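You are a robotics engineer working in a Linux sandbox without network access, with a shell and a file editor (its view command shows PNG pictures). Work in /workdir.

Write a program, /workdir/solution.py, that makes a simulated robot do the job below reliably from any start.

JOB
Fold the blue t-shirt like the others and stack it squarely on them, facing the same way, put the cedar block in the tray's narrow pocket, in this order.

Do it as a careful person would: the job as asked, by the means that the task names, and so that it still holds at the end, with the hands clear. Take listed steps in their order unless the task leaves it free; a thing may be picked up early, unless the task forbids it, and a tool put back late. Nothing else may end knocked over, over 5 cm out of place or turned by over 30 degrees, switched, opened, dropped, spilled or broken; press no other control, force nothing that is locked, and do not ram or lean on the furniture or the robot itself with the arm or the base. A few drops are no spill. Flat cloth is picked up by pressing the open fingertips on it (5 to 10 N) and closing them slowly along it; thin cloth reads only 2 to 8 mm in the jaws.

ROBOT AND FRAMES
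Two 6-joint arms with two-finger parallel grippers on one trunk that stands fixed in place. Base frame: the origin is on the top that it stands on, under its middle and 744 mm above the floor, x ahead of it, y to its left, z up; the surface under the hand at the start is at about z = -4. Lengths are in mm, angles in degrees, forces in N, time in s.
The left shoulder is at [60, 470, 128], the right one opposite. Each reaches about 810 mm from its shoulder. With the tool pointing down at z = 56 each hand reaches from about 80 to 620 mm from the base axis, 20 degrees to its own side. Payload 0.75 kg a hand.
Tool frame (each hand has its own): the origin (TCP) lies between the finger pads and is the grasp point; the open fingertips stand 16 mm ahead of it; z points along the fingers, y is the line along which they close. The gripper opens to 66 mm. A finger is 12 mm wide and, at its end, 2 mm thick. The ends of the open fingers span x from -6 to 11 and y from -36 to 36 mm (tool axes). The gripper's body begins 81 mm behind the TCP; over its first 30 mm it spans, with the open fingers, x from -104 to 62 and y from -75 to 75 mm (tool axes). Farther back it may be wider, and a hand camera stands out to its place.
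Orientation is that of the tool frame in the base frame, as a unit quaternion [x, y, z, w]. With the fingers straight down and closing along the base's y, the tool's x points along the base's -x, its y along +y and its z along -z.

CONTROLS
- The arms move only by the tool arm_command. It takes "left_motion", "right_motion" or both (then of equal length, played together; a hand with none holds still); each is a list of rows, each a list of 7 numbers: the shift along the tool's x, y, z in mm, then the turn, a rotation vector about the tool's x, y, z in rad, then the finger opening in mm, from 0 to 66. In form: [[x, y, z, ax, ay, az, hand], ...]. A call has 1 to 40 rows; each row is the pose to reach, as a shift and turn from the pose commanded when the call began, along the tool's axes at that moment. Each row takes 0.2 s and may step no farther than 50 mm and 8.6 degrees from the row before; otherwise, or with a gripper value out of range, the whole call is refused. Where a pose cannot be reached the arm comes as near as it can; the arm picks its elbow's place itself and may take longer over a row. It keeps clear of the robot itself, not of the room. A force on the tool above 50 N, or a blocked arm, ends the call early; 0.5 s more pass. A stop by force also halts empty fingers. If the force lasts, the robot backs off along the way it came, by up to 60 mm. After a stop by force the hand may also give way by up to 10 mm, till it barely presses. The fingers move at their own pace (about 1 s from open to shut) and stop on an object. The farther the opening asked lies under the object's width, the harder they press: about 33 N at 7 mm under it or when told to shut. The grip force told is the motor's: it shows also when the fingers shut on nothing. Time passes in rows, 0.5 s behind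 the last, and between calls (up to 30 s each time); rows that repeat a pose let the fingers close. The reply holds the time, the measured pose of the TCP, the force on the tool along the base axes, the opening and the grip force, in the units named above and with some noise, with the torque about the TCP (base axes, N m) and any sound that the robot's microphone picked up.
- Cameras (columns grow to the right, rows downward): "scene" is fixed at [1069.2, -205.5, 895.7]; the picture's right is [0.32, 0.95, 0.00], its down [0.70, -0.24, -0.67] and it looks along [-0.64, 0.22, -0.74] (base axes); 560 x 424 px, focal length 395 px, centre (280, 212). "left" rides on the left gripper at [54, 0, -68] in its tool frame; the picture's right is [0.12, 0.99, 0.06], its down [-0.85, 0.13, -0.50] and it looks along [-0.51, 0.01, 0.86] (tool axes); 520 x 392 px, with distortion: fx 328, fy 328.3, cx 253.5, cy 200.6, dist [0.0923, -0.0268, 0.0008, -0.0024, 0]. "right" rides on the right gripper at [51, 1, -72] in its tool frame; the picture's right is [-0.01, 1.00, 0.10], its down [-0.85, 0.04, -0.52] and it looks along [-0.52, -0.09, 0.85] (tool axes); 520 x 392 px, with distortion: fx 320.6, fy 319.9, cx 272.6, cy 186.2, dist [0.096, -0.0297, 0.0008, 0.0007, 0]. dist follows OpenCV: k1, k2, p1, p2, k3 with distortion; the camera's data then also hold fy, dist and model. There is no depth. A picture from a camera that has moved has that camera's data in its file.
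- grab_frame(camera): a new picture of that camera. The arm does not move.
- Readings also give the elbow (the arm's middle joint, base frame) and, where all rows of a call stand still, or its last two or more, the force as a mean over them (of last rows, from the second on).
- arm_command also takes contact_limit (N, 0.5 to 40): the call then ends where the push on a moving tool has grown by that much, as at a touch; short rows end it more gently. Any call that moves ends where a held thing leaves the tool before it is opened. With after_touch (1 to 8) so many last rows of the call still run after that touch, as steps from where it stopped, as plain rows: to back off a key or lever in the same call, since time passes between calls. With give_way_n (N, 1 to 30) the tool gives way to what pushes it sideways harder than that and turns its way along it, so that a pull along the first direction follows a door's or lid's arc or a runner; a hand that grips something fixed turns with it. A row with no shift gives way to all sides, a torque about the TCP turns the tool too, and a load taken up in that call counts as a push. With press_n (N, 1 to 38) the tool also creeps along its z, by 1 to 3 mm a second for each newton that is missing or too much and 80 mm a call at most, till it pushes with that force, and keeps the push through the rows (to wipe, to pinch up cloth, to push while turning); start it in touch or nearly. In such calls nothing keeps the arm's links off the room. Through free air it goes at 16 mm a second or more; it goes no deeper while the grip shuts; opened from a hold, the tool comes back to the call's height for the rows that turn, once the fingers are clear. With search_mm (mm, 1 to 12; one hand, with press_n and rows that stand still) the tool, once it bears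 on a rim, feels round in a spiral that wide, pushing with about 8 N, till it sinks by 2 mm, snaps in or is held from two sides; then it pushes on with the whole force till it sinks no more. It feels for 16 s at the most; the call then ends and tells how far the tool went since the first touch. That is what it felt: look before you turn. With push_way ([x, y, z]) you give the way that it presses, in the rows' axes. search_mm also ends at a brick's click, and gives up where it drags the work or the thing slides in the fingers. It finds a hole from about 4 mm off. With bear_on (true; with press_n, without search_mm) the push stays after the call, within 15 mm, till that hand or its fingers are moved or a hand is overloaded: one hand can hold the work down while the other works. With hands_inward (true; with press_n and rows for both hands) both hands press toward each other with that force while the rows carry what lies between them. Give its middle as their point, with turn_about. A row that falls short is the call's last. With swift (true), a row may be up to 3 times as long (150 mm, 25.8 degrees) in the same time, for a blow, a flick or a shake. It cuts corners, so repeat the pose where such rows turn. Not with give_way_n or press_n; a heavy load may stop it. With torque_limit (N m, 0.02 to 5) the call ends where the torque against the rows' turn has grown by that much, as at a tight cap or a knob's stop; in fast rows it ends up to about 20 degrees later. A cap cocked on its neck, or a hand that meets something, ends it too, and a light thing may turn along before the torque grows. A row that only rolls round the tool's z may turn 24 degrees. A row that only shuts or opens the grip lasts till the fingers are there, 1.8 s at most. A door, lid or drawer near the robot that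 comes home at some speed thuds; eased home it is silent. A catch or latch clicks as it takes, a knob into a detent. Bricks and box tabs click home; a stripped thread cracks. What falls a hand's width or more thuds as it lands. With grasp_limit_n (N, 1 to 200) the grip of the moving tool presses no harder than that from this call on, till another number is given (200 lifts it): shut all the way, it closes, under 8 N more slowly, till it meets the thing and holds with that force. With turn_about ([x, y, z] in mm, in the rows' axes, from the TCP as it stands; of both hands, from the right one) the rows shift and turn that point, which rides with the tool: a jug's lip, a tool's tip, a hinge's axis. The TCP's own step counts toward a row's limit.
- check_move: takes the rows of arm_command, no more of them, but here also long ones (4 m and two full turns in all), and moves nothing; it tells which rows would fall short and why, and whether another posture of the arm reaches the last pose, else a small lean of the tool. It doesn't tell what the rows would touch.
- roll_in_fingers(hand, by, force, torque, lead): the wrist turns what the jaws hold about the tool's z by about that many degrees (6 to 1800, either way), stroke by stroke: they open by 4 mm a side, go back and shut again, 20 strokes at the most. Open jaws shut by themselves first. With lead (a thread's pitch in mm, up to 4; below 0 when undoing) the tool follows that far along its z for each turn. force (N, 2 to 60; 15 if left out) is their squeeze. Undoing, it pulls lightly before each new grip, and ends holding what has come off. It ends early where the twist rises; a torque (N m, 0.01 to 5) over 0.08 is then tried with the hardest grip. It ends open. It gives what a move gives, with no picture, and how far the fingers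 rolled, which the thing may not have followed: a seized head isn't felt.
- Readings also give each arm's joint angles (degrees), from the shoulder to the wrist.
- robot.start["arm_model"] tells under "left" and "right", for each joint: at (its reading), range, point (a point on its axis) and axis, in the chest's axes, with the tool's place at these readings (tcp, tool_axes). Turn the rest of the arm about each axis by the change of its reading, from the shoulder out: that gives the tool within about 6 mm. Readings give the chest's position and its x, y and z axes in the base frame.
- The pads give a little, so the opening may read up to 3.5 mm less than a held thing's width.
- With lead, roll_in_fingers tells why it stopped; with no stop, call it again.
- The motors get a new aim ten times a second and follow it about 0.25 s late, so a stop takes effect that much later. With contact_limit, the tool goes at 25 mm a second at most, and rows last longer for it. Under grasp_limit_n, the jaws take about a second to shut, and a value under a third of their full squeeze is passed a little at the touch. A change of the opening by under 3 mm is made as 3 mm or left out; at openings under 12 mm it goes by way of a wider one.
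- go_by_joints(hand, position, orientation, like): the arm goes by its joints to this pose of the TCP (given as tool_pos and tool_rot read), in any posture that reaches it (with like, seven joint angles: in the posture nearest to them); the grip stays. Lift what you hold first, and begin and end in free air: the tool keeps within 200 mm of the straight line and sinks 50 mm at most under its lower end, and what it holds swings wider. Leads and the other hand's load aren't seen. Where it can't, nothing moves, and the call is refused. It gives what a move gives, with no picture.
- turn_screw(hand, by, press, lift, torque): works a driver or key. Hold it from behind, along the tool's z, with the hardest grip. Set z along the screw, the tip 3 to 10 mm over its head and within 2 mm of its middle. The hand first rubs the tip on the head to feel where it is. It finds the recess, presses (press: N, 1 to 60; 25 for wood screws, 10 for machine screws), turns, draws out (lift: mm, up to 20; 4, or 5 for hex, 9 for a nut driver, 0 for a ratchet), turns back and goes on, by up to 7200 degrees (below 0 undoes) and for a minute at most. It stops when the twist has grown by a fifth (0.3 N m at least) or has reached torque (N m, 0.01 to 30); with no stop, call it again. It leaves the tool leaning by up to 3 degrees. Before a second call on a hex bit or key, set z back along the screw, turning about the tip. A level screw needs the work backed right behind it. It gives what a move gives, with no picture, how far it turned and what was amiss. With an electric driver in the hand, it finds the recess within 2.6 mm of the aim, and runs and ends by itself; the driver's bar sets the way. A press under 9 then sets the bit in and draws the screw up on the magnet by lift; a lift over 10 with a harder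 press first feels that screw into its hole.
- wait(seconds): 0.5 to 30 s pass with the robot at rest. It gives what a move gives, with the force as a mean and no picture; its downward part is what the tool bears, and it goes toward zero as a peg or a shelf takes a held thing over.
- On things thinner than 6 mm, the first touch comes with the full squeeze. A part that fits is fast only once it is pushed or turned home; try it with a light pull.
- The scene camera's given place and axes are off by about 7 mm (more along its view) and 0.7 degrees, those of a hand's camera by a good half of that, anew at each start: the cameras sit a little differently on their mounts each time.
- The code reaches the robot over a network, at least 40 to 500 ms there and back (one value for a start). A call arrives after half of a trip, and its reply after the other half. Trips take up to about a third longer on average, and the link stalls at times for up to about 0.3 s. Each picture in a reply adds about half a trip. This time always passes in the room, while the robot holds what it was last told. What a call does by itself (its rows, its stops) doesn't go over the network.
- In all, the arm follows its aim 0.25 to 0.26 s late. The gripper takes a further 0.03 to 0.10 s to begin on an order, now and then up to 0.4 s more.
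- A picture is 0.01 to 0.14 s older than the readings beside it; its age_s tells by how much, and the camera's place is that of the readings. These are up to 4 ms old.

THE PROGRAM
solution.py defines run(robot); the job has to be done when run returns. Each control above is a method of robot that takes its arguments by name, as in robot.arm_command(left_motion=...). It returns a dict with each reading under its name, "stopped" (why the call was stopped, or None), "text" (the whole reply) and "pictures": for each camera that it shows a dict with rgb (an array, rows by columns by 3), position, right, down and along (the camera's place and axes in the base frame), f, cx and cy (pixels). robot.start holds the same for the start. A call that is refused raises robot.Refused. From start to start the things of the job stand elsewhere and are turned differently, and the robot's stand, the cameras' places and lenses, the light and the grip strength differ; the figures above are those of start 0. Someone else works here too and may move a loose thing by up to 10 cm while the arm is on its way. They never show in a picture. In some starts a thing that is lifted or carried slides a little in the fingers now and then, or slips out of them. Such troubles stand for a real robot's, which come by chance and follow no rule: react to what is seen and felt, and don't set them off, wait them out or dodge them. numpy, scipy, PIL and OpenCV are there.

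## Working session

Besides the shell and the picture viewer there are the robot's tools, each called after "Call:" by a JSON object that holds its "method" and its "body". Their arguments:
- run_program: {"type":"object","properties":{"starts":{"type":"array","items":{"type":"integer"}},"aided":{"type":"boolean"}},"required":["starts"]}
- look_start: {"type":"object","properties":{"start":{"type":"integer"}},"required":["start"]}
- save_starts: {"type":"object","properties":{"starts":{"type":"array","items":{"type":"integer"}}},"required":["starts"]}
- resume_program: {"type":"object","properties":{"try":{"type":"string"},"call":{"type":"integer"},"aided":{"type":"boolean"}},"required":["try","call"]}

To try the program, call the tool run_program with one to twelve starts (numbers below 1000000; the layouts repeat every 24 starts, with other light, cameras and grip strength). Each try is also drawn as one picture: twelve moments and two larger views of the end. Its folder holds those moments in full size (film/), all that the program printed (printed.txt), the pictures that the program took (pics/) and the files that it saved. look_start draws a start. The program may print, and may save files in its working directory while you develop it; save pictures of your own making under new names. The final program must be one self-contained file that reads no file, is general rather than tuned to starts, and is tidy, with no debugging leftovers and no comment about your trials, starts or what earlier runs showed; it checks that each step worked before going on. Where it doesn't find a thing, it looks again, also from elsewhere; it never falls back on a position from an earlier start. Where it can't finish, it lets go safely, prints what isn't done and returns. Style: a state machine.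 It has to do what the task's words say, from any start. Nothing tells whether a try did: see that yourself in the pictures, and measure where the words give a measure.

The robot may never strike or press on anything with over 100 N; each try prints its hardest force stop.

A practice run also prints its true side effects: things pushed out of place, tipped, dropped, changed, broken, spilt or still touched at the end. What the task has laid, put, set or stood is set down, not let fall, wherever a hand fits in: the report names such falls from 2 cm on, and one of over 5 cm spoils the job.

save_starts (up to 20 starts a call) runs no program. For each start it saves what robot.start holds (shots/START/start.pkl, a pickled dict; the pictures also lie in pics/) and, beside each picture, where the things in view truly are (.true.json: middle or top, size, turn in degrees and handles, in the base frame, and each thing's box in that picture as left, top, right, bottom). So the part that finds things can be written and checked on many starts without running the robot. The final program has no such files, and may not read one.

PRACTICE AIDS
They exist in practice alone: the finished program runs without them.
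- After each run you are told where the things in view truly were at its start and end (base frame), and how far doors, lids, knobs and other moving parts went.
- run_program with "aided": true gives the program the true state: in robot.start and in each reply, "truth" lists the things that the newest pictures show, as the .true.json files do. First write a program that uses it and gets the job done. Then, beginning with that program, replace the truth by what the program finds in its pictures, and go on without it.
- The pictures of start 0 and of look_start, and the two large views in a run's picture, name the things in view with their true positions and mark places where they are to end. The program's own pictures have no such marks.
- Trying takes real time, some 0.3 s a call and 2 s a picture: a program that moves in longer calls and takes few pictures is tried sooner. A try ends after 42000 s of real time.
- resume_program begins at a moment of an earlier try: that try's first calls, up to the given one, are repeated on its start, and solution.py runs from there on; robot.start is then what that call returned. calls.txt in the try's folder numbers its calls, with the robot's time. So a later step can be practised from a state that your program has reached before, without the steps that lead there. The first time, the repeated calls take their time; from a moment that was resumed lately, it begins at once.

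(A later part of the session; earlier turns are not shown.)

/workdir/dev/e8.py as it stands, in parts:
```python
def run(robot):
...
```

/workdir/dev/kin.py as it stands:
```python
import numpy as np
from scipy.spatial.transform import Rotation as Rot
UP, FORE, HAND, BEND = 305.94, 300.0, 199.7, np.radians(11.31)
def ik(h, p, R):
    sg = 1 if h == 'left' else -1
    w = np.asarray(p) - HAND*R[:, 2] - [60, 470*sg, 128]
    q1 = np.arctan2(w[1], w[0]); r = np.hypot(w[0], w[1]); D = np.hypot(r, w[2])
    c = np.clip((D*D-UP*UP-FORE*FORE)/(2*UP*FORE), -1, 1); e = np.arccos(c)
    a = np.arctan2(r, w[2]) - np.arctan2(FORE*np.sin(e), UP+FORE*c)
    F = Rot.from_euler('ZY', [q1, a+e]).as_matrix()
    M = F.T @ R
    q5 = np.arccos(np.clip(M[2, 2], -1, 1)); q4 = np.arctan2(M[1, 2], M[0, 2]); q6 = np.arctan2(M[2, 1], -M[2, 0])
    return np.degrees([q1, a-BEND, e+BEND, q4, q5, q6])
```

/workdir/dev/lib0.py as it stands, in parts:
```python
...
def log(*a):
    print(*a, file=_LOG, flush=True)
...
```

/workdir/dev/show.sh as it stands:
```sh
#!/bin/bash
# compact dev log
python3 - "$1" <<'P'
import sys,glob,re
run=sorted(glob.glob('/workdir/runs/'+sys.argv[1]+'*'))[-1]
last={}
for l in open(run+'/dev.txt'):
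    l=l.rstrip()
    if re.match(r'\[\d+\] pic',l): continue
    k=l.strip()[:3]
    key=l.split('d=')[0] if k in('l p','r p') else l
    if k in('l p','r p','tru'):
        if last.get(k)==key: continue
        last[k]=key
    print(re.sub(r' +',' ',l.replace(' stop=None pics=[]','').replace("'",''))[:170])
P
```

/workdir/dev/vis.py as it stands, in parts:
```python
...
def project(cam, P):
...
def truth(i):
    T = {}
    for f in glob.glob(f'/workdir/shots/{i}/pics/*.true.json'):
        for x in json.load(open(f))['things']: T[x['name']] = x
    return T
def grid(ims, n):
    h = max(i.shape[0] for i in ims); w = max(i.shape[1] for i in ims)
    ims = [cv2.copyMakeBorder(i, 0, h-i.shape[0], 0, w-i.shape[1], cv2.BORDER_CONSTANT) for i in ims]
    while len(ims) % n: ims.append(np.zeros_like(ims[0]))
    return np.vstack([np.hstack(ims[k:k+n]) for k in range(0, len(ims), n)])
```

```bash
cd /workdir; ls runs; for r in runs/01[1-3]*; do grep -a '^\[' $r/dev.txt | tail -1; grep -c SHORT $r/dev.txt; done; dev/show.sh 011 | grep -A1 -e touch -e pinch -e near | grep -v -e '^--' | cut -c1-110 | paste - - | sed 's/stop=stopped.*\t/ /' | head -24
```

```text
002_start1
004_start4
005_start12
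006_start4
007_start4
008_start4
009_start4
010_start4
011_start0
011_start17
011_start7
[186] joints right t=206.6 real=197 stop=None pics=[]
0
[186] joints right t=273.3 real=241 stop=None pics=[]
0
[186] joints right t=205.4 real=194 stop=None pics=[]
0
[57] touch left n=8 t=57.2 real=59   l p=[300.5 133. 13.2] d=[ 0.5 3. 16.2] e=[ 0.2 0.1 -0.1] F=[-0.8, 0.1, 2.4] w=0.0 g=25.7
[61] touch left n=8 t=62.0 real=63   l p=[300.5 132.2 13.2] d=[ 0.5 2.2 16.2] e=[ 0.5 0.3 -0.1] F=[0.2, 0.6, 3.3] w=66.0 g=0.1
[65] touch left n=8 t=68.1 real=68   l p=[300.6 132.4 14.5] d=[ 0.6 2.4 17.5] e=[0.6 0.3 0.5] F=[-1.6, -0.3, 2.7] w=66.0 g=0.1
[69] touch left n=8 t=72.5 real=72   l p=[170.1 151.1 13. ] d=[ 0.1 1.1 16. ] e=[ 0.4 -0.1 -0.2] F=[0.8, -0.4, 2.2] w=0.0 g=25.7
[73] touch left n=8 t=77.2 real=77   l p=[172.7 -57.6 13. ] d=[ 2.7 2.4 16. ] e=[ 0.6 0.2 -0.2] F=[0.3, -3.2, 3.6] w=0.0 g=25.9
[77] touch left n=8 t=82.0 real=81   l p=[400.7 2.9 13. ] d=[ 0.7 2.9 16. ] e=[ 0.7 0.3 -0.3] F=[3.3, -5.3, 3.6] w=0.0 g=25.8
[81] touch left n=8 t=87.1 real=85   l p=[466.5 102.6 13.2] d=[-3.5 2.6 16.2] e=[ 0.9 0.9 -0.3] F=[-1.7, 2.9, -0.4] w=0.0 g=25.5
[85] near n=2 t=90.7 real=88	 l p=[300.5 130.1 24.1] d=[ 0.5 0.8 -1.9] e=[ 0.5 0.5 -0.5] F=[1.3, -0.3, 1.8] w=35.6 g=0.0
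[86] pinch n=6 t=93.1 real=90	 l p=[300.6 130.1 13.1] d=[ 0.6 0.8 -12.9] e=[ 0.2 0.2 -0.1] F=[0.7, 1.7, 6.9] w=0.0 g=25.8
[90] near n=2 t=99.2 real=95	 l p=[446.8 -31. 23.1] d=[-0.4 2.4 -7.7] e=[0.7 0.6 0.1] F=[1.2, -1.0, 3.0] w=36.0 g=0.1
[91] pinch n=6 t=101.4 real=96	 l p=[445.7 -37.6 20.4] d=[ -1.5 -4.2 -10.4] e=[ 0.2 0.1 -0.9] F=[-0.8, -0.1, 3.6] w=0.0 g=25.8
[149] touch right n=8 t=156.6 real=153   r p=[ 299.8 -132.6 11.6] d=[-0.2 -2.6 14.6] e=[-0.6 0.5 -0.2] F=[-2.7, -2.5, -0.6] w=0.0 g=22.5
[153] touch right n=8 t=161.4 real=157   r p=[ 299.7 -132.7 13. ] d=[-0.3 -2.7 16. ] e=[-0.6 0.5 -0.2] F=[-1.6, -2.5, -0.6] w=66.0 g=0.1
[157] touch right n=8 t=167.7 real=162   r p=[ 299.7 -131.9 12.7] d=[-0.3 -1.9 15.7] e=[-0.6 0.5 -0.3] F=[0.3, 2.3, 1.4] w=66.0 g=0.1
[161] touch right n=8 t=172.2 real=166   l p=[332.1 479.3 274.8] d=[ 2.1 -0.7 -5.2] e=[0.1 1. 0.2] F=[0.4, -0.7, -0.4] w=30.0 g=0.0
[165] touch right n=8 t=177.2 real=170   r p=[171.7 57.5 10.1] d=[ 1.7 -2.5 13.1] e=[-0.6 0.1 0. ] F=[-0.5, 0.2, 3.1] w=0.0 g=23.9
[169] touch right n=8 t=182.2 real=175   r p=[398.1 -4.4 12.1] d=[-1.9 -4.4 15.1] e=[-1.2 0.9 0.1] F=[-6.2, -8.7, -1.1] w=0.0 g=24.2
[173] touch right n=8 t=187.1 real=179   r p=[ 468.6 -101.5 11.7] d=[-1.4 -1.5 14.7] e=[-0.5 0.5 0.5] F=[1.3, 1.2, 1.6] w=0.0 g=23.7
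[177] near n=2 t=190.8 real=182	 r p=[ 300.8 -130.9 23.8] d=[ 1.9 -3.2 -2.5] e=[-0.3 0.3 0.1] F=[1.1, 0.5, 1.7] w=35.6 g=0.1
[178] pinch n=6 t=193.0 real=184	 l p=[332.1 479.3 274.8] d=[ 2.1 -0.7 -5.2] e=[0.1 1. 0.2] F=[1.3, -0.1, -0.3] w=30.0 g=0.0
[182] near n=2 t=199.0 real=189	 l p=[332.1 479.2 274.8] d=[ 2.1 -0.8 -5.2] e=[0.1 1. 0.2] F=[0.2, -0.7, 0.9] w=30.0 g=0.1
[183] pinch n=6 t=201.2 real=190	 r p=[448.3 29.3 17.4] d=[ 1.2 -4.5 -12.3] e=[-1.5 0.4 -0.3] F=[-6.2, -6.6, 7.1] w=0.0 g=25.5
```

```bash
cd /workdir; cat > dev/ba.py <<'E'
import sys,pickle,os; sys.path.insert(0,'/workdir/dev')
from vis import *; from kin import *
from scipy.optimize import least_squares
from scipy.sparse import lil_matrix
np.set_printoptions(suppress=True,linewidth=200,precision=2)
def cam_R(c):
    M=np.stack([c['right'],c['down'],c['along']],1); U,_,V=np.linalg.svd(M); return U@V
def norm_pts(c,uv):
    K=np.array([[c['f'],0,c['cx']],[0,c.get('fy',c['f']),c['cy']],[0,0,1]])
    x=cv2.undistortPoints(np.asarray(uv,np.float64).reshape(-1,1,2)+0.5,K,np.array(c.get('dist',[0]*5),float)).reshape(-1,2)
    x=np.c_[x,np.ones(len(x))]; return x/np.linalg.norm(x,axis=1)[:,None]
def load(run):
    f=f'/workdir/tmp/feat_{run}.pkl'
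    if os.path.exists(f): return pickle.load(open(f,'rb'))
    L=pickle.load(open(f'/workdir/runs/{run}/log.pkl','rb'))
    V=[]; sift=cv2.SIFT_create(1500,contrastThreshold=0.012); prev=None
    for tag,r,c in L:
        if tag in('pic left','pic right'):
            h=tag[4:]; cam=r['pictures'][h]
            V.append(dict(h=h,cam=cam,p=np.array(prev[h+'_tool_pos']),R=Rot.from_quat(prev[h+'_tool_rot']).as_matrix()))
        elif 'left_tool_pos' in r: prev=r
    for h in('left','right'):
        mx=np.percentile([cv2.blur(v['cam']['rgb'].max(2),(3,3)) for v in V if v['h']==h],80,axis=0)
        mask=cv2.erode((mx>85).astype(np.uint8),np.ones((15,15)))
        for v in V:
            if v['h']==h:
                g=cv2.cvtColor(v['cam']['rgb'],cv2.COLOR_RGB2GRAY)
                k,d=sift.detectAndCompute(g,mask); v['uv']=np.array([x.pt for x in k]); v['d']=d
                v['ray']=norm_pts(v['cam'],v['uv']) if len(k) else np.zeros((0,3)); v['Rc']=cam_R(v['cam']); v['pc']=np.array(v['cam']['position'])
    M=[]; bf=cv2.BFMatcher()
    for i in range(len(V)):
        for j in range(i):
            if len(V[i]['ray'])<5 or len(V[j]['ray'])<5: continue
            m=[a for a,b in bf.knnMatch(V[i]['d'],V[j]['d'],k=2) if a.distance<0.72*b.distance]
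            if len(m)<8: continue
            a=V[i]['ray'][[x.queryIdx for x in m]]; b=V[j]['ray'][[x.trainIdx for x in m]]
            t=V[j]['pc']-V[i]['pc']; t/=np.linalg.norm(t)
            ok=abs((np.cross(a@V[i]['Rc'].T,b@V[j]['Rc'].T))@t)<0.15
            a,b=a[ok],b[ok]
            if len(np.unique(b,axis=0))<8: continue
            E,inl=cv2.findEssentialMat(a[:,:2]/a[:,2:],b[:,:2]/b[:,2:],np.eye(3),cv2.RANSAC,0.999,1.2/320)
            inl=inl.ravel()>0
            if inl.sum()>=9: M.append((i,j,a[inl],b[inl]))
    pickle.dump((V,M),open(f,'wb')); return V,M
def epi(I,J,A,B,pc,Rc):
    a=np.einsum('nij,nj->ni',Rc[I],A); b=np.einsum('nij,nj->ni',Rc[J],B); t=pc[J]-pc[I]; t/=np.linalg.norm(t,axis=1)[:,None]
    na=np.cross(t,a); nb=np.cross(t,b)
    return 320*(na*b).sum(1)/np.sqrt((na**2).sum(1)+(nb**2).sum(1))
def flat(M):
    return (np.concatenate([[m[0]]*len(m[2]) for m in M]),np.concatenate([[m[1]]*len(m[2]) for m in M]),np.vstack([m[2] for m in M]),np.vstack([m[3] for m in M]))
if __name__=='__main__':
    V,M=load(sys.argv[1]); I,J,A,B=flat(M); n=len(V); print(len(M),len(I))
    P=np.array([v['p'] for v in V]); pc0=np.array([v['pc'] for v in V]); Rc0=np.array([v['Rc'] for v in V])
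    def res(x,s):
        x=x.reshape(n,6); D=Rot.from_rotvec(np.radians(x[:,:3])).as_matrix()
        pc=P+np.einsum('nij,nj->ni',D,pc0-P)+x[:,3:]
        e=epi(I,J,A,B,pc,D@Rc0)
        return np.r_[e/np.sqrt(1+(e/s)**2)/0.4,(x[:,:3]/5).ravel(),(x[:,3:]/4).ravel()]
    S=lil_matrix((len(I)+6*n,6*n))
    for k in range(6): S[np.arange(len(I)),I*6+k]=1; S[np.arange(len(I)),J*6+k]=1
    for i in range(n):
        for k in range(3): S[len(I)+3*i+k,6*i+k]=1; S[len(I)+3*n+3*i+k,6*i+3+k]=1
    x=np.zeros(6*n)
    for s in(20,4,1): x=least_squares(res,x,args=(s,),max_nfev=15).x
    print('median px',np.median(abs(res(x,100)[:len(I)]))*.4)
    x=x.reshape(n,6); pickle.dump(x,open(f'/workdir/tmp/x_{sys.argv[1]}.pkl','wb'))
    for i,v in enumerate(V):
        c=(I==i).sum()+(J==i).sum()
        if c>100: print(v['h'][0],c,np.round(ik(v['h'],v['p'],v['R'])).astype(int),'world',x[i,:3],'tool',v['R'].T@x[i,:3],'dp',np.round(x[i,3:],1))
E
time python3 dev/ba.py 011_start0
```

```text
87 1829
median px 0.3440045045394007
l 145 [-23   4  81  15  72  74] world [-1.1  -2.58 -8.87] tool [-3.96 -4.28  7.24] dp [-0.4  9.1 -0.3]
l 235 [-16  13  62  -4  89  65] world [-0.1  -2.12 -8.79] tool [-0.53 -2.37  8.7 ] dp [-4.7  8.6 -0.1]
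l 145 [-24   4  76   5 113 -19] world [ 5.17 -4.21 -4.89] tool [-6.13 -4.6   3.11] dp [-4.2  1.5 -7.2]
l 174 [-30  -5  95   1  81 -38] world [ 3.76 -2.2  -4.24] tool [-2.75 -2.37  4.88] dp [ 1.7  3.9 -3.4]
l 244 [-21  22  57   1  98 -35] world [ 4.71 -3.45 -4.78] tool [-3.4  -4.41  5.08] dp [-11.4  -9.4  -1.9]
l 234 [-24  14  69  23 103 -41] world [ 4.11 -4.35 -4.63] tool [-1.56 -6.81  2.9 ] dp [-1.7 -8.6 -1.1]
l 178 [-31  20  75  13  79 -80] world [ 4.22 -4.13 -5.  ] tool [ 1.33 -5.68  5.07] dp [-7.9 -3.5  1. ]
l 170 [ -36   18   64    2   80 -101] world [ 4.04 -3.02 -4.95] tool [ 0.88 -3.09  6.3 ] dp [-21.6   0.8 -12.1]
r 141 [28  5 95 -1 80 93] world [ 1.2  -0.96 -0.1 ] tool [-1.38  0.68  0.11] dp [-0.3 -2.3 -0.9]
r 182 [28 15 72 -4 97 93] world [ 1.17 -1.15 -0.21] tool [-1.52  0.6   0.28] dp [-4.4 -4.9 -1.4]
r 270 [ 59   3  69 -12  96  92] world [ 0.91 -0.58 -0.2 ] tool [-1.02 -0.01  0.4 ] dp [ 0.3 -5.8 -1.8]
r 259 [ 54  -5  83  -7 107  69] world [ 0.92 -0.58 -0.51] tool [-1.   -0.23  0.62] dp [ 0.9 -1.7 -2.3]
r 296 [ 34  12  64 -19 110  44] world [ 0.58 -0.44 -0.53] tool [-0.58 -0.09  0.68] dp [-1.3 -2.6 -3.8]
r 212 [ 27  16  73 -13  90   0] world [ 4.89 -1.07  0.03] tool [-3.86 -3.09  0.76] dp [ -2.1 -16.6   1. ]
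real	0m14.034s
user	0m24.163s
sys	0m0.394s
```

```bash
cd /workdir; cat > tmp/e.py <<'E'
import sys; sys.path.insert(0,'dev')
from ba import *
ims=[]
for run in('011_start0','011_start17','011_start7'):
    V,M=load(run); print(run,len(M),sum(len(m[2]) for m in M))
    for k in (8,14,36,40):
        v=V[k]; im=top(v['cam'],-3,-100,700,-600,600,3)
        g=np.log(im[...,1].astype(np.float32)+10); hp=cv2.GaussianBlur(g,(0,0),.7)-cv2.GaussianBlur(g,(0,0),4)
        ims.append(np.vstack([im,cv2.cvtColor(np.clip(128+hp*3000,0,255).astype(np.uint8),cv2.COLOR_GRAY2BGR)]))
cv2.imwrite('tmp/v.png',cv2.resize(grid(ims,4),None,fx=.8,fy=.8,interpolation=cv2.INTER_AREA))
E
python3 tmp/e.py
```

```text
011_start0 87 1829
011_start17 142 2503
011_start7 86 1537
```

View /workdir/tmp/v.png

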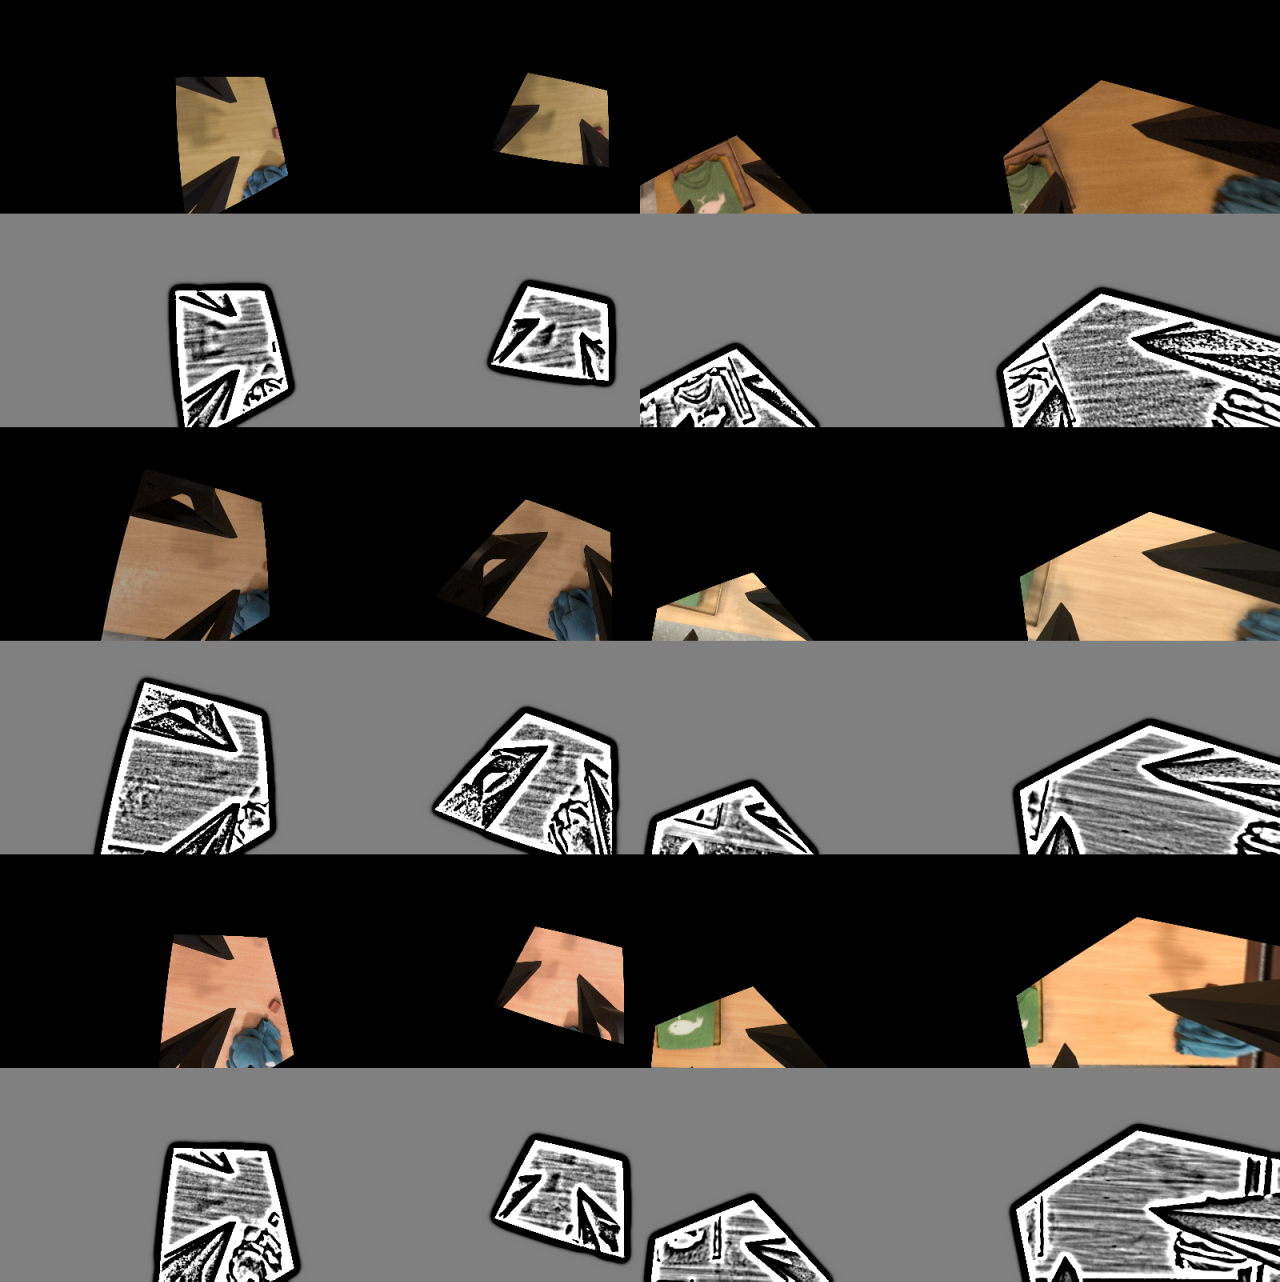

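```bash
cd /workdir; cat >> dev/kin.py <<'E'
def fk(h, q):
    sg = 1 if h == 'left' else -1
    q = np.radians(np.atleast_2d(q))
    A = Rot.from_euler('ZY', np.c_[q[:, 0], q[:, 1]+BEND]).as_matrix()
    F = Rot.from_euler('ZY', np.c_[q[:, 0], q[:, 1]+q[:, 2]]).as_matrix()
    R = F @ Rot.from_euler('ZYZ', q[:, 3:]).as_matrix()
    return np.array([60, 470*sg, 128])+UP*A[:, :, 2]+FORE*F[:, :, 2]+HAND*R[:, :, 2], R
E
cat > dev/ba2.py <<'E'
from ba import *
def setup(run):
    V,M=load(run); T=truth(int(run.split('start')[1])); blk=np.array(T['cedar block']['centre'])
    obs=[]
    for i,v in enumerate(V):
        v['q']=ik(v['h'],v['p'],v['R']); v['mp']=v['R'].T@(v['pc']-v['p']); v['mR']=v['R'].T@v['Rc']
        uv=project(v['cam'],blk[None])[0]
        if not(0<uv[0]<520 and 0<uv[1]<392): continue
        rgb=cv2.GaussianBlur(v['cam']['rgb'].astype(np.float32),(0,0),.8)+3; rg=np.log(rgb[...,0]/rgb[...,1])
        x0,y0=int(max(uv[0]-70,0)),int(max(uv[1]-70,0)); w=rg[y0:y0+140,x0:x0+140]; br=rgb[y0:y0+140,x0:x0+140,0]
        if (br>80).sum()<100: continue
        base=np.median(w[br>80]); m=((w>base+.17)&(br>60)).astype(np.uint8)
        n,lab,st,ce=cv2.connectedComponentsWithStats(m)
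        if n<2: continue
        k=1+st[1:,4].argmax(); dist=np.linalg.norm(blk-v['pc']); area=st[k,4]*(dist/320)**2
        ring=cv2.dilate((lab==k).astype(np.uint8),np.ones((11,11)))>0
        if 1200<area<4000 and (br[ring]<45).mean()<.01 and not(ring[0].any() or ring[-1].any() or ring[:,0].any() or ring[:,-1].any()):
            obs.append((i,norm_pts(v['cam'],[ce[k]+[x0,y0]])[0]))
    return V,M,blk,obs
groups={'joint':(6,3.),'world':(3,3.),'azim':(3,3.),'tool':(3,3.),'mount':(3,.4),'camp':(3,3.),'jrot':(6,3.),'flex':(3,2.),'back':(6,.5),'pos':(3,3.),'lin':(9,2.)}
def fit(S,use,verbose=True):
    V,M,blk,obs=S; I,J,A,B=flat(M)
    H=np.array([v['h']=='right' for v in V]).astype(int); Q=np.array([v['q'] for v in V]); mp=np.array([v['mp'] for v in V]); mR=np.array([v['mR'] for v in V])
    sgn=np.sign(np.diff(Q,axis=0,prepend=Q[:1])); sig=np.concatenate([[groups[g][1]]*groups[g][0] for g in use]); m=len(sig)
    sh=np.array([[60,470,128],[60,-470,128]])[H]; P=np.array([v['p'] for v in V])
    Az=Rot.from_euler('z',Q[:,:1],degrees=True).as_matrix()
    rv=lambda w:Rot.from_rotvec(np.radians(w)).as_matrix()
    def cams(x):
        x=(x.reshape(2,m)*sig)[H]; g={k:np.zeros((len(V),n)) for k,(n,_) in groups.items()}; o=0
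        for k in use: g[k]=x[:,o:o+groups[k][0]]; o+=groups[k][0]
        q=Q+g['joint']+g['back']*sgn; r=np.radians(Q)
        q[:,1]+=g['flex'][:,0]*np.linalg.norm((P-sh)[:,:2],axis=1)/500; q[:,3]+=g['flex'][:,1]*np.sin(r[:,3]); q[:,4]+=g['flex'][:,2]*np.sin(r[:,1]+r[:,2]+r[:,4])
        p,_=fk('left',q); p=p-[60,470,128]+sh+g['pos']; _,R=fk('left',q+g['jrot'])
        R=rv(g['world']+np.einsum('nij,nj->ni',Az,g['azim'])+np.einsum('nij,nj->ni',g['lin'].reshape(-1,3,3),(P*[1,1,1]-sh*[0,.4,0]-[330,0,240])/200))@R@rv(g['tool'])
        return p+np.einsum('nij,nj->ni',R,mp+g['camp']),R@rv(g['mount'])@mR,p
    oi=np.array([o[0] for o in obs]); ob=np.array([o[1] for o in obs])
    def res(x,s):
        pc,Rc,_=cams(x); e=epi(I,J,A,B,pc,Rc)
        d=np.einsum('nji,nj->ni',Rc[oi],blk-pc[oi]); d=320*(d/np.linalg.norm(d,axis=1)[:,None]-ob)[:,:2].ravel()
        return np.r_[e/np.sqrt(1+(e/s)**2),d/np.sqrt(1+(d/s/4)**2),x]
    x=np.zeros(2*m)
    for s in(20,4,1): r=least_squares(res,x,args=(s,),max_nfev=25); x=r.x
    e=res(x,1e3); dp=cams(x)[2]-P
    print(use,'cost',round(r.cost),'med',np.median(abs(e[:len(I)])).round(2),'blk',len(oi),np.median(abs(e[len(I):-len(x)])).round(2),'tcp shift',dp[H==0].mean(0),dp[H==1].mean(0))
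    if verbose: print(x.reshape(2,m)*sig)
if __name__=='__main__':
  for run in('011_start0','011_start17','011_start7'):
    S=setup(run); print(run)
    for use in eval(sys.argv[1]): fit(S,use+['mount','camp'],len(sys.argv)>2)
E
time python3 dev/ba2.py "[['joint'],['joint','flex'],['joint','back'],['joint','flex','back'],['world','pos'],['tool','pos'],['jrot','pos'],['world','tool','lin','pos'],['joint','world','azim','tool','flex','back']]"
```

```text
011_start0
['joint', 'mount', 'camp'] cost 318 med 0.47 blk 7 0.86 tcp shift [-4.46  1.36  8.21] [0.34 1.25 3.67]
['joint', 'flex', 'mount', 'camp'] cost 302 med 0.44 blk 7 0.58 tcp shift [-3.86  1.76  8.57] [0.23 0.38 4.23]
['joint', 'back', 'mount', 'camp'] cost 293 med 0.42 blk 7 0.43 tcp shift [-0.63  1.83  3.37] [-0.08  0.59  3.28]
['joint', 'flex', 'back', 'mount', 'camp'] cost 282 med 0.36 blk 7 0.33 tcp shift [-2.58  2.08  5.17] [-0.7  -0.95  4.54]
['world', 'pos', 'mount', 'camp'] cost 408 med 0.62 blk 7 1.32 tcp shift [ 7.56 -0.61  5.84] [-0.3   0.8   1.56]
['tool', 'pos', 'mount', 'camp'] cost 461 med 0.78 blk 7 1.82 tcp shift [ 7.91 10.26 11.91] [-1.09 -1.02  0.09]
['jrot', 'pos', 'mount', 'camp'] cost 348 med 0.56 blk 7 0.54 tcp shift [3.04 1.92 2.94] [ 1.27 -2.09 -0.19]
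['world', 'tool', 'lin', 'pos', 'mount', 'camp'] cost 324 med 0.47 blk 7 1.08 tcp shift [3.2  3.19 0.52] [-1.21 -0.34  0.02]
['joint', 'world', 'azim', 'tool', 'flex', 'back', 'mount', 'camp'] cost 270 med 0.36 blk 7 0.27 tcp shift [-0.03  4.24  2.77] [ 0.04 -1.13  3.37]
011_start17
['joint', 'mount', 'camp'] cost 431 med 0.39 blk 4 0.68 tcp shift [ 0.97 -8.2  -1.57] [ 0.17 -9.29  0.25]
['joint', 'flex', 'mount', 'camp'] cost 425 med 0.38 blk 4 0.38 tcp shift [-0.19 -5.62 -0.1 ] [ 0.78 -8.35 -0.21]
['joint', 'back', 'mount', 'camp'] cost 424 med 0.39 blk 4 0.69 tcp shift [ 0.04 -6.86 -1.13] [ 0.83 -8.55 -0.25]
['joint', 'flex', 'back', 'mount', 'camp'] cost 420 med 0.37 blk 4 0.28 tcp shift [ 0.16 -5.55 -0.53] [ 1.26 -8.02 -0.45]
['world', 'pos', 'mount', 'camp'] cost 848 med 1.86 blk 4 1.47 tcp shift [-3.28  3.25 -5.77] [ 8.5  -2.95  3.32]
['tool', 'pos', 'mount', 'camp'] cost 941 med 2.71 blk 4 10.94 tcp shift [-4.04 -0.27 -4.47] [-0.27 -1.03  0.82]
['jrot', 'pos', 'mount', 'camp'] cost 492 med 0.52 blk 4 0.47 tcp shift [-1.87 -2.16 -3.5 ] [ 5.2  -0.33  0.24]
['world', 'tool', 'lin', 'pos', 'mount', 'camp'] cost 616 med 0.82 blk 4 0.71 tcp shift [ 0.17 -3.11 -3.1 ] [2.02 0.62 3.11]
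['joint', 'world', 'azim', 'tool', 'flex', 'back', 'mount', 'camp'] cost 414 med 0.37 blk 4 0.43 tcp shift [ 0.77 -4.57 -3.61] [ 0.64 -9.06 -0.6 ]
011_start7
['joint', 'mount', 'camp'] cost 274 med 0.5 blk 9 0.46 tcp shift [0.66 2.17 2.1 ] [ 2.98 10.57  2.03]
['joint', 'flex', 'mount', 'camp'] cost 262 med 0.45 blk 9 0.48 tcp shift [0.73 2.19 1.04] [ 2.08 10.01  2.73]
['joint', 'back', 'mount', 'camp'] cost 246 med 0.42 blk 9 0.38 tcp shift [0.67 0.83 1.08] [1.4  8.16 3.88]
['joint', 'flex', 'back', 'mount', 'camp'] cost 243 med 0.42 blk 9 0.2 tcp shift [-0.19  1.31  2.6 ] [1.71 7.93 3.89]
['world', 'pos', 'mount', 'camp'] cost 471 med 1.17 blk 9 1.21 tcp shift [3.44 6.   1.93] [-3.96 -0.65 -8.27]
['tool', 'pos', 'mount', 'camp'] cost 571 med 2.44 blk 9 2.42 tcp shift [-9.56 -1.82 -1.01] [-6.91  1.04  2.79]
['jrot', 'pos', 'mount', 'camp'] cost 323 med 0.65 blk 9 0.41 tcp shift [-0.65  2.5   0.98] [-3.38  0.15  1.6 ]
['world', 'tool', 'lin', 'pos', 'mount', 'camp'] cost 318 med 0.52 blk 9 0.57 tcp shift [-0.45  4.63 -1.16] [-4.71  1.31 -2.81]
['joint', 'world', 'azim', 'tool', 'flex', 'back', 'mount', 'camp'] cost 229 med 0.37 blk 9 0.2 tcp shift [-1.95  0.51  7.83] [1.97 8.25 1.4 ]
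real	0m50.051s
user	1m39.293s
sys	0m0.140s
```

```bash
cd /workdir; python3 dev/ba2.py "[['joint','flex','back']]" v; cat > tmp/f.py <<'E'
import sys,pickle; sys.path.insert(0,'dev')
from vis import *
for run in('011_start0','011_start17','011_start7'):
    L=pickle.load(open(f'runs/{run}/log.pkl','rb')); zt=truth(int(run.split('start')[1]))['cedar block']['foot_top_z'][0]
    for h in('left','right'):
        print(run,h,[round(r[h+'_tool_pos'][2]-zt,1) for t,r,c in L if t.startswith('touch '+h)])
    print([(round(L[i][1]['time']-L[i-1][1]['time'],1),L[i][1]['left_wrist_force'][2],L[i][1]['right_wrist_force'][2]) for i in range(len(L)) if L[i][0].startswith('pinch')])
E
python3 tmp/f.py
```

```text
011_start0
['joint', 'flex', 'back', 'mount', 'camp'] cost 282 med 0.36 blk 7 0.33 tcp shift [-2.58  2.08  5.17] [-0.7  -0.95  4.54]
[[-1.08 -0.49 -0.16  2.05  1.07 -1.68 -0.07 -0.49  0.5  -0.01 -0.14 -0.17  0.   -0.06 -0.01 -0.96  0.39 -0.01  0.23 -1.02 -1.38]
 [ 0.11 -0.45 -0.36 -0.27  0.48 -0.5   0.   -0.48  0.65  0.01  0.01 -0.03 -0.02 -0.01 -0.05  0.05  0.53  0.   -2.87 -0.97  2.6 ]]
011_start17
['joint', 'flex', 'back', 'mount', 'camp'] cost 420 med 0.37 blk 4 0.28 tcp shift [ 0.16 -5.55 -0.53] [ 1.26 -8.02 -0.45]
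[[-0.08 -0.61  0.63 -1.02 -2.06  1.76  0.23 -0.3   0.26 -0.01 -0.   -0.04 -0.01  0.01  0.01 -0.2   0.01  0.07  4.   -3.19 -2.57]
 [ 0.67  0.7  -0.45 -3.41  2.18  1.54 -0.23 -0.02  0.17  0.02  0.    0.02  0.    0.01 -0.02 -0.18  0.13  0.09  1.46 -4.27  3.69]]
011_start7
['joint', 'flex', 'back', 'mount', 'camp'] cost 243 med 0.42 blk 9 0.2 tcp shift [-0.19  1.31  2.6 ] [1.71 7.93 3.89]
[[ 1.39  0.26 -1.25 -2.47  1.69  0.95  0.3   0.14  0.41  0.03  0.02 -0.05 -0.11 -0.13 -0.11  0.15  0.03  0.02  7.    0.01 -7.19]
 [-0.57  0.11 -0.75  2.6  -1.33  1.03 -0.12 -0.26  0.3  -0.02  0.   -0.06 -0.14 -0.01 -0.01  0.12  0.2   0.04  6.11 -1.79  1.66]]
011_start0 left [15.7, 16.9, 15.8, 15.5, 14.6, 15.6, 15.7]
011_start0 right [13.9, 14.2, 14.0, 13.1, 10.7, 13.2, 14.4]
[(2.3, 5.2, -1.0), (2.2, 2.8, -0.2), (2.3, -0.1, 8.8), (2.2, -0.3, 3.8)]
011_start17 left [15.8, 16.7, 16.3, 16.0, 16.3, 15.9, 15.8]
011_start17 right [17.7, 20.4, 18.4, 17.8, 19.4, 20.1, 17.7]
[(2.8, 6.6, -0.5), (2.6, 5.7, -1.4), (2.5, -0.6, 5.4), (2.7, -0.3, 4.4)]
011_start7 left [16.2, 16.2, 17.5, 16.0, 16.0, 16.0, 16.2]
011_start7 right [14.6, 16.0, 15.7, 14.6, 13.1, 15.1, 14.7]
[(2.4, 6.9, 1.6), (2.2, 3.6, 1.2), (2.2, -0.3, 13.5), (2.2, 0.5, 7.1)]
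```

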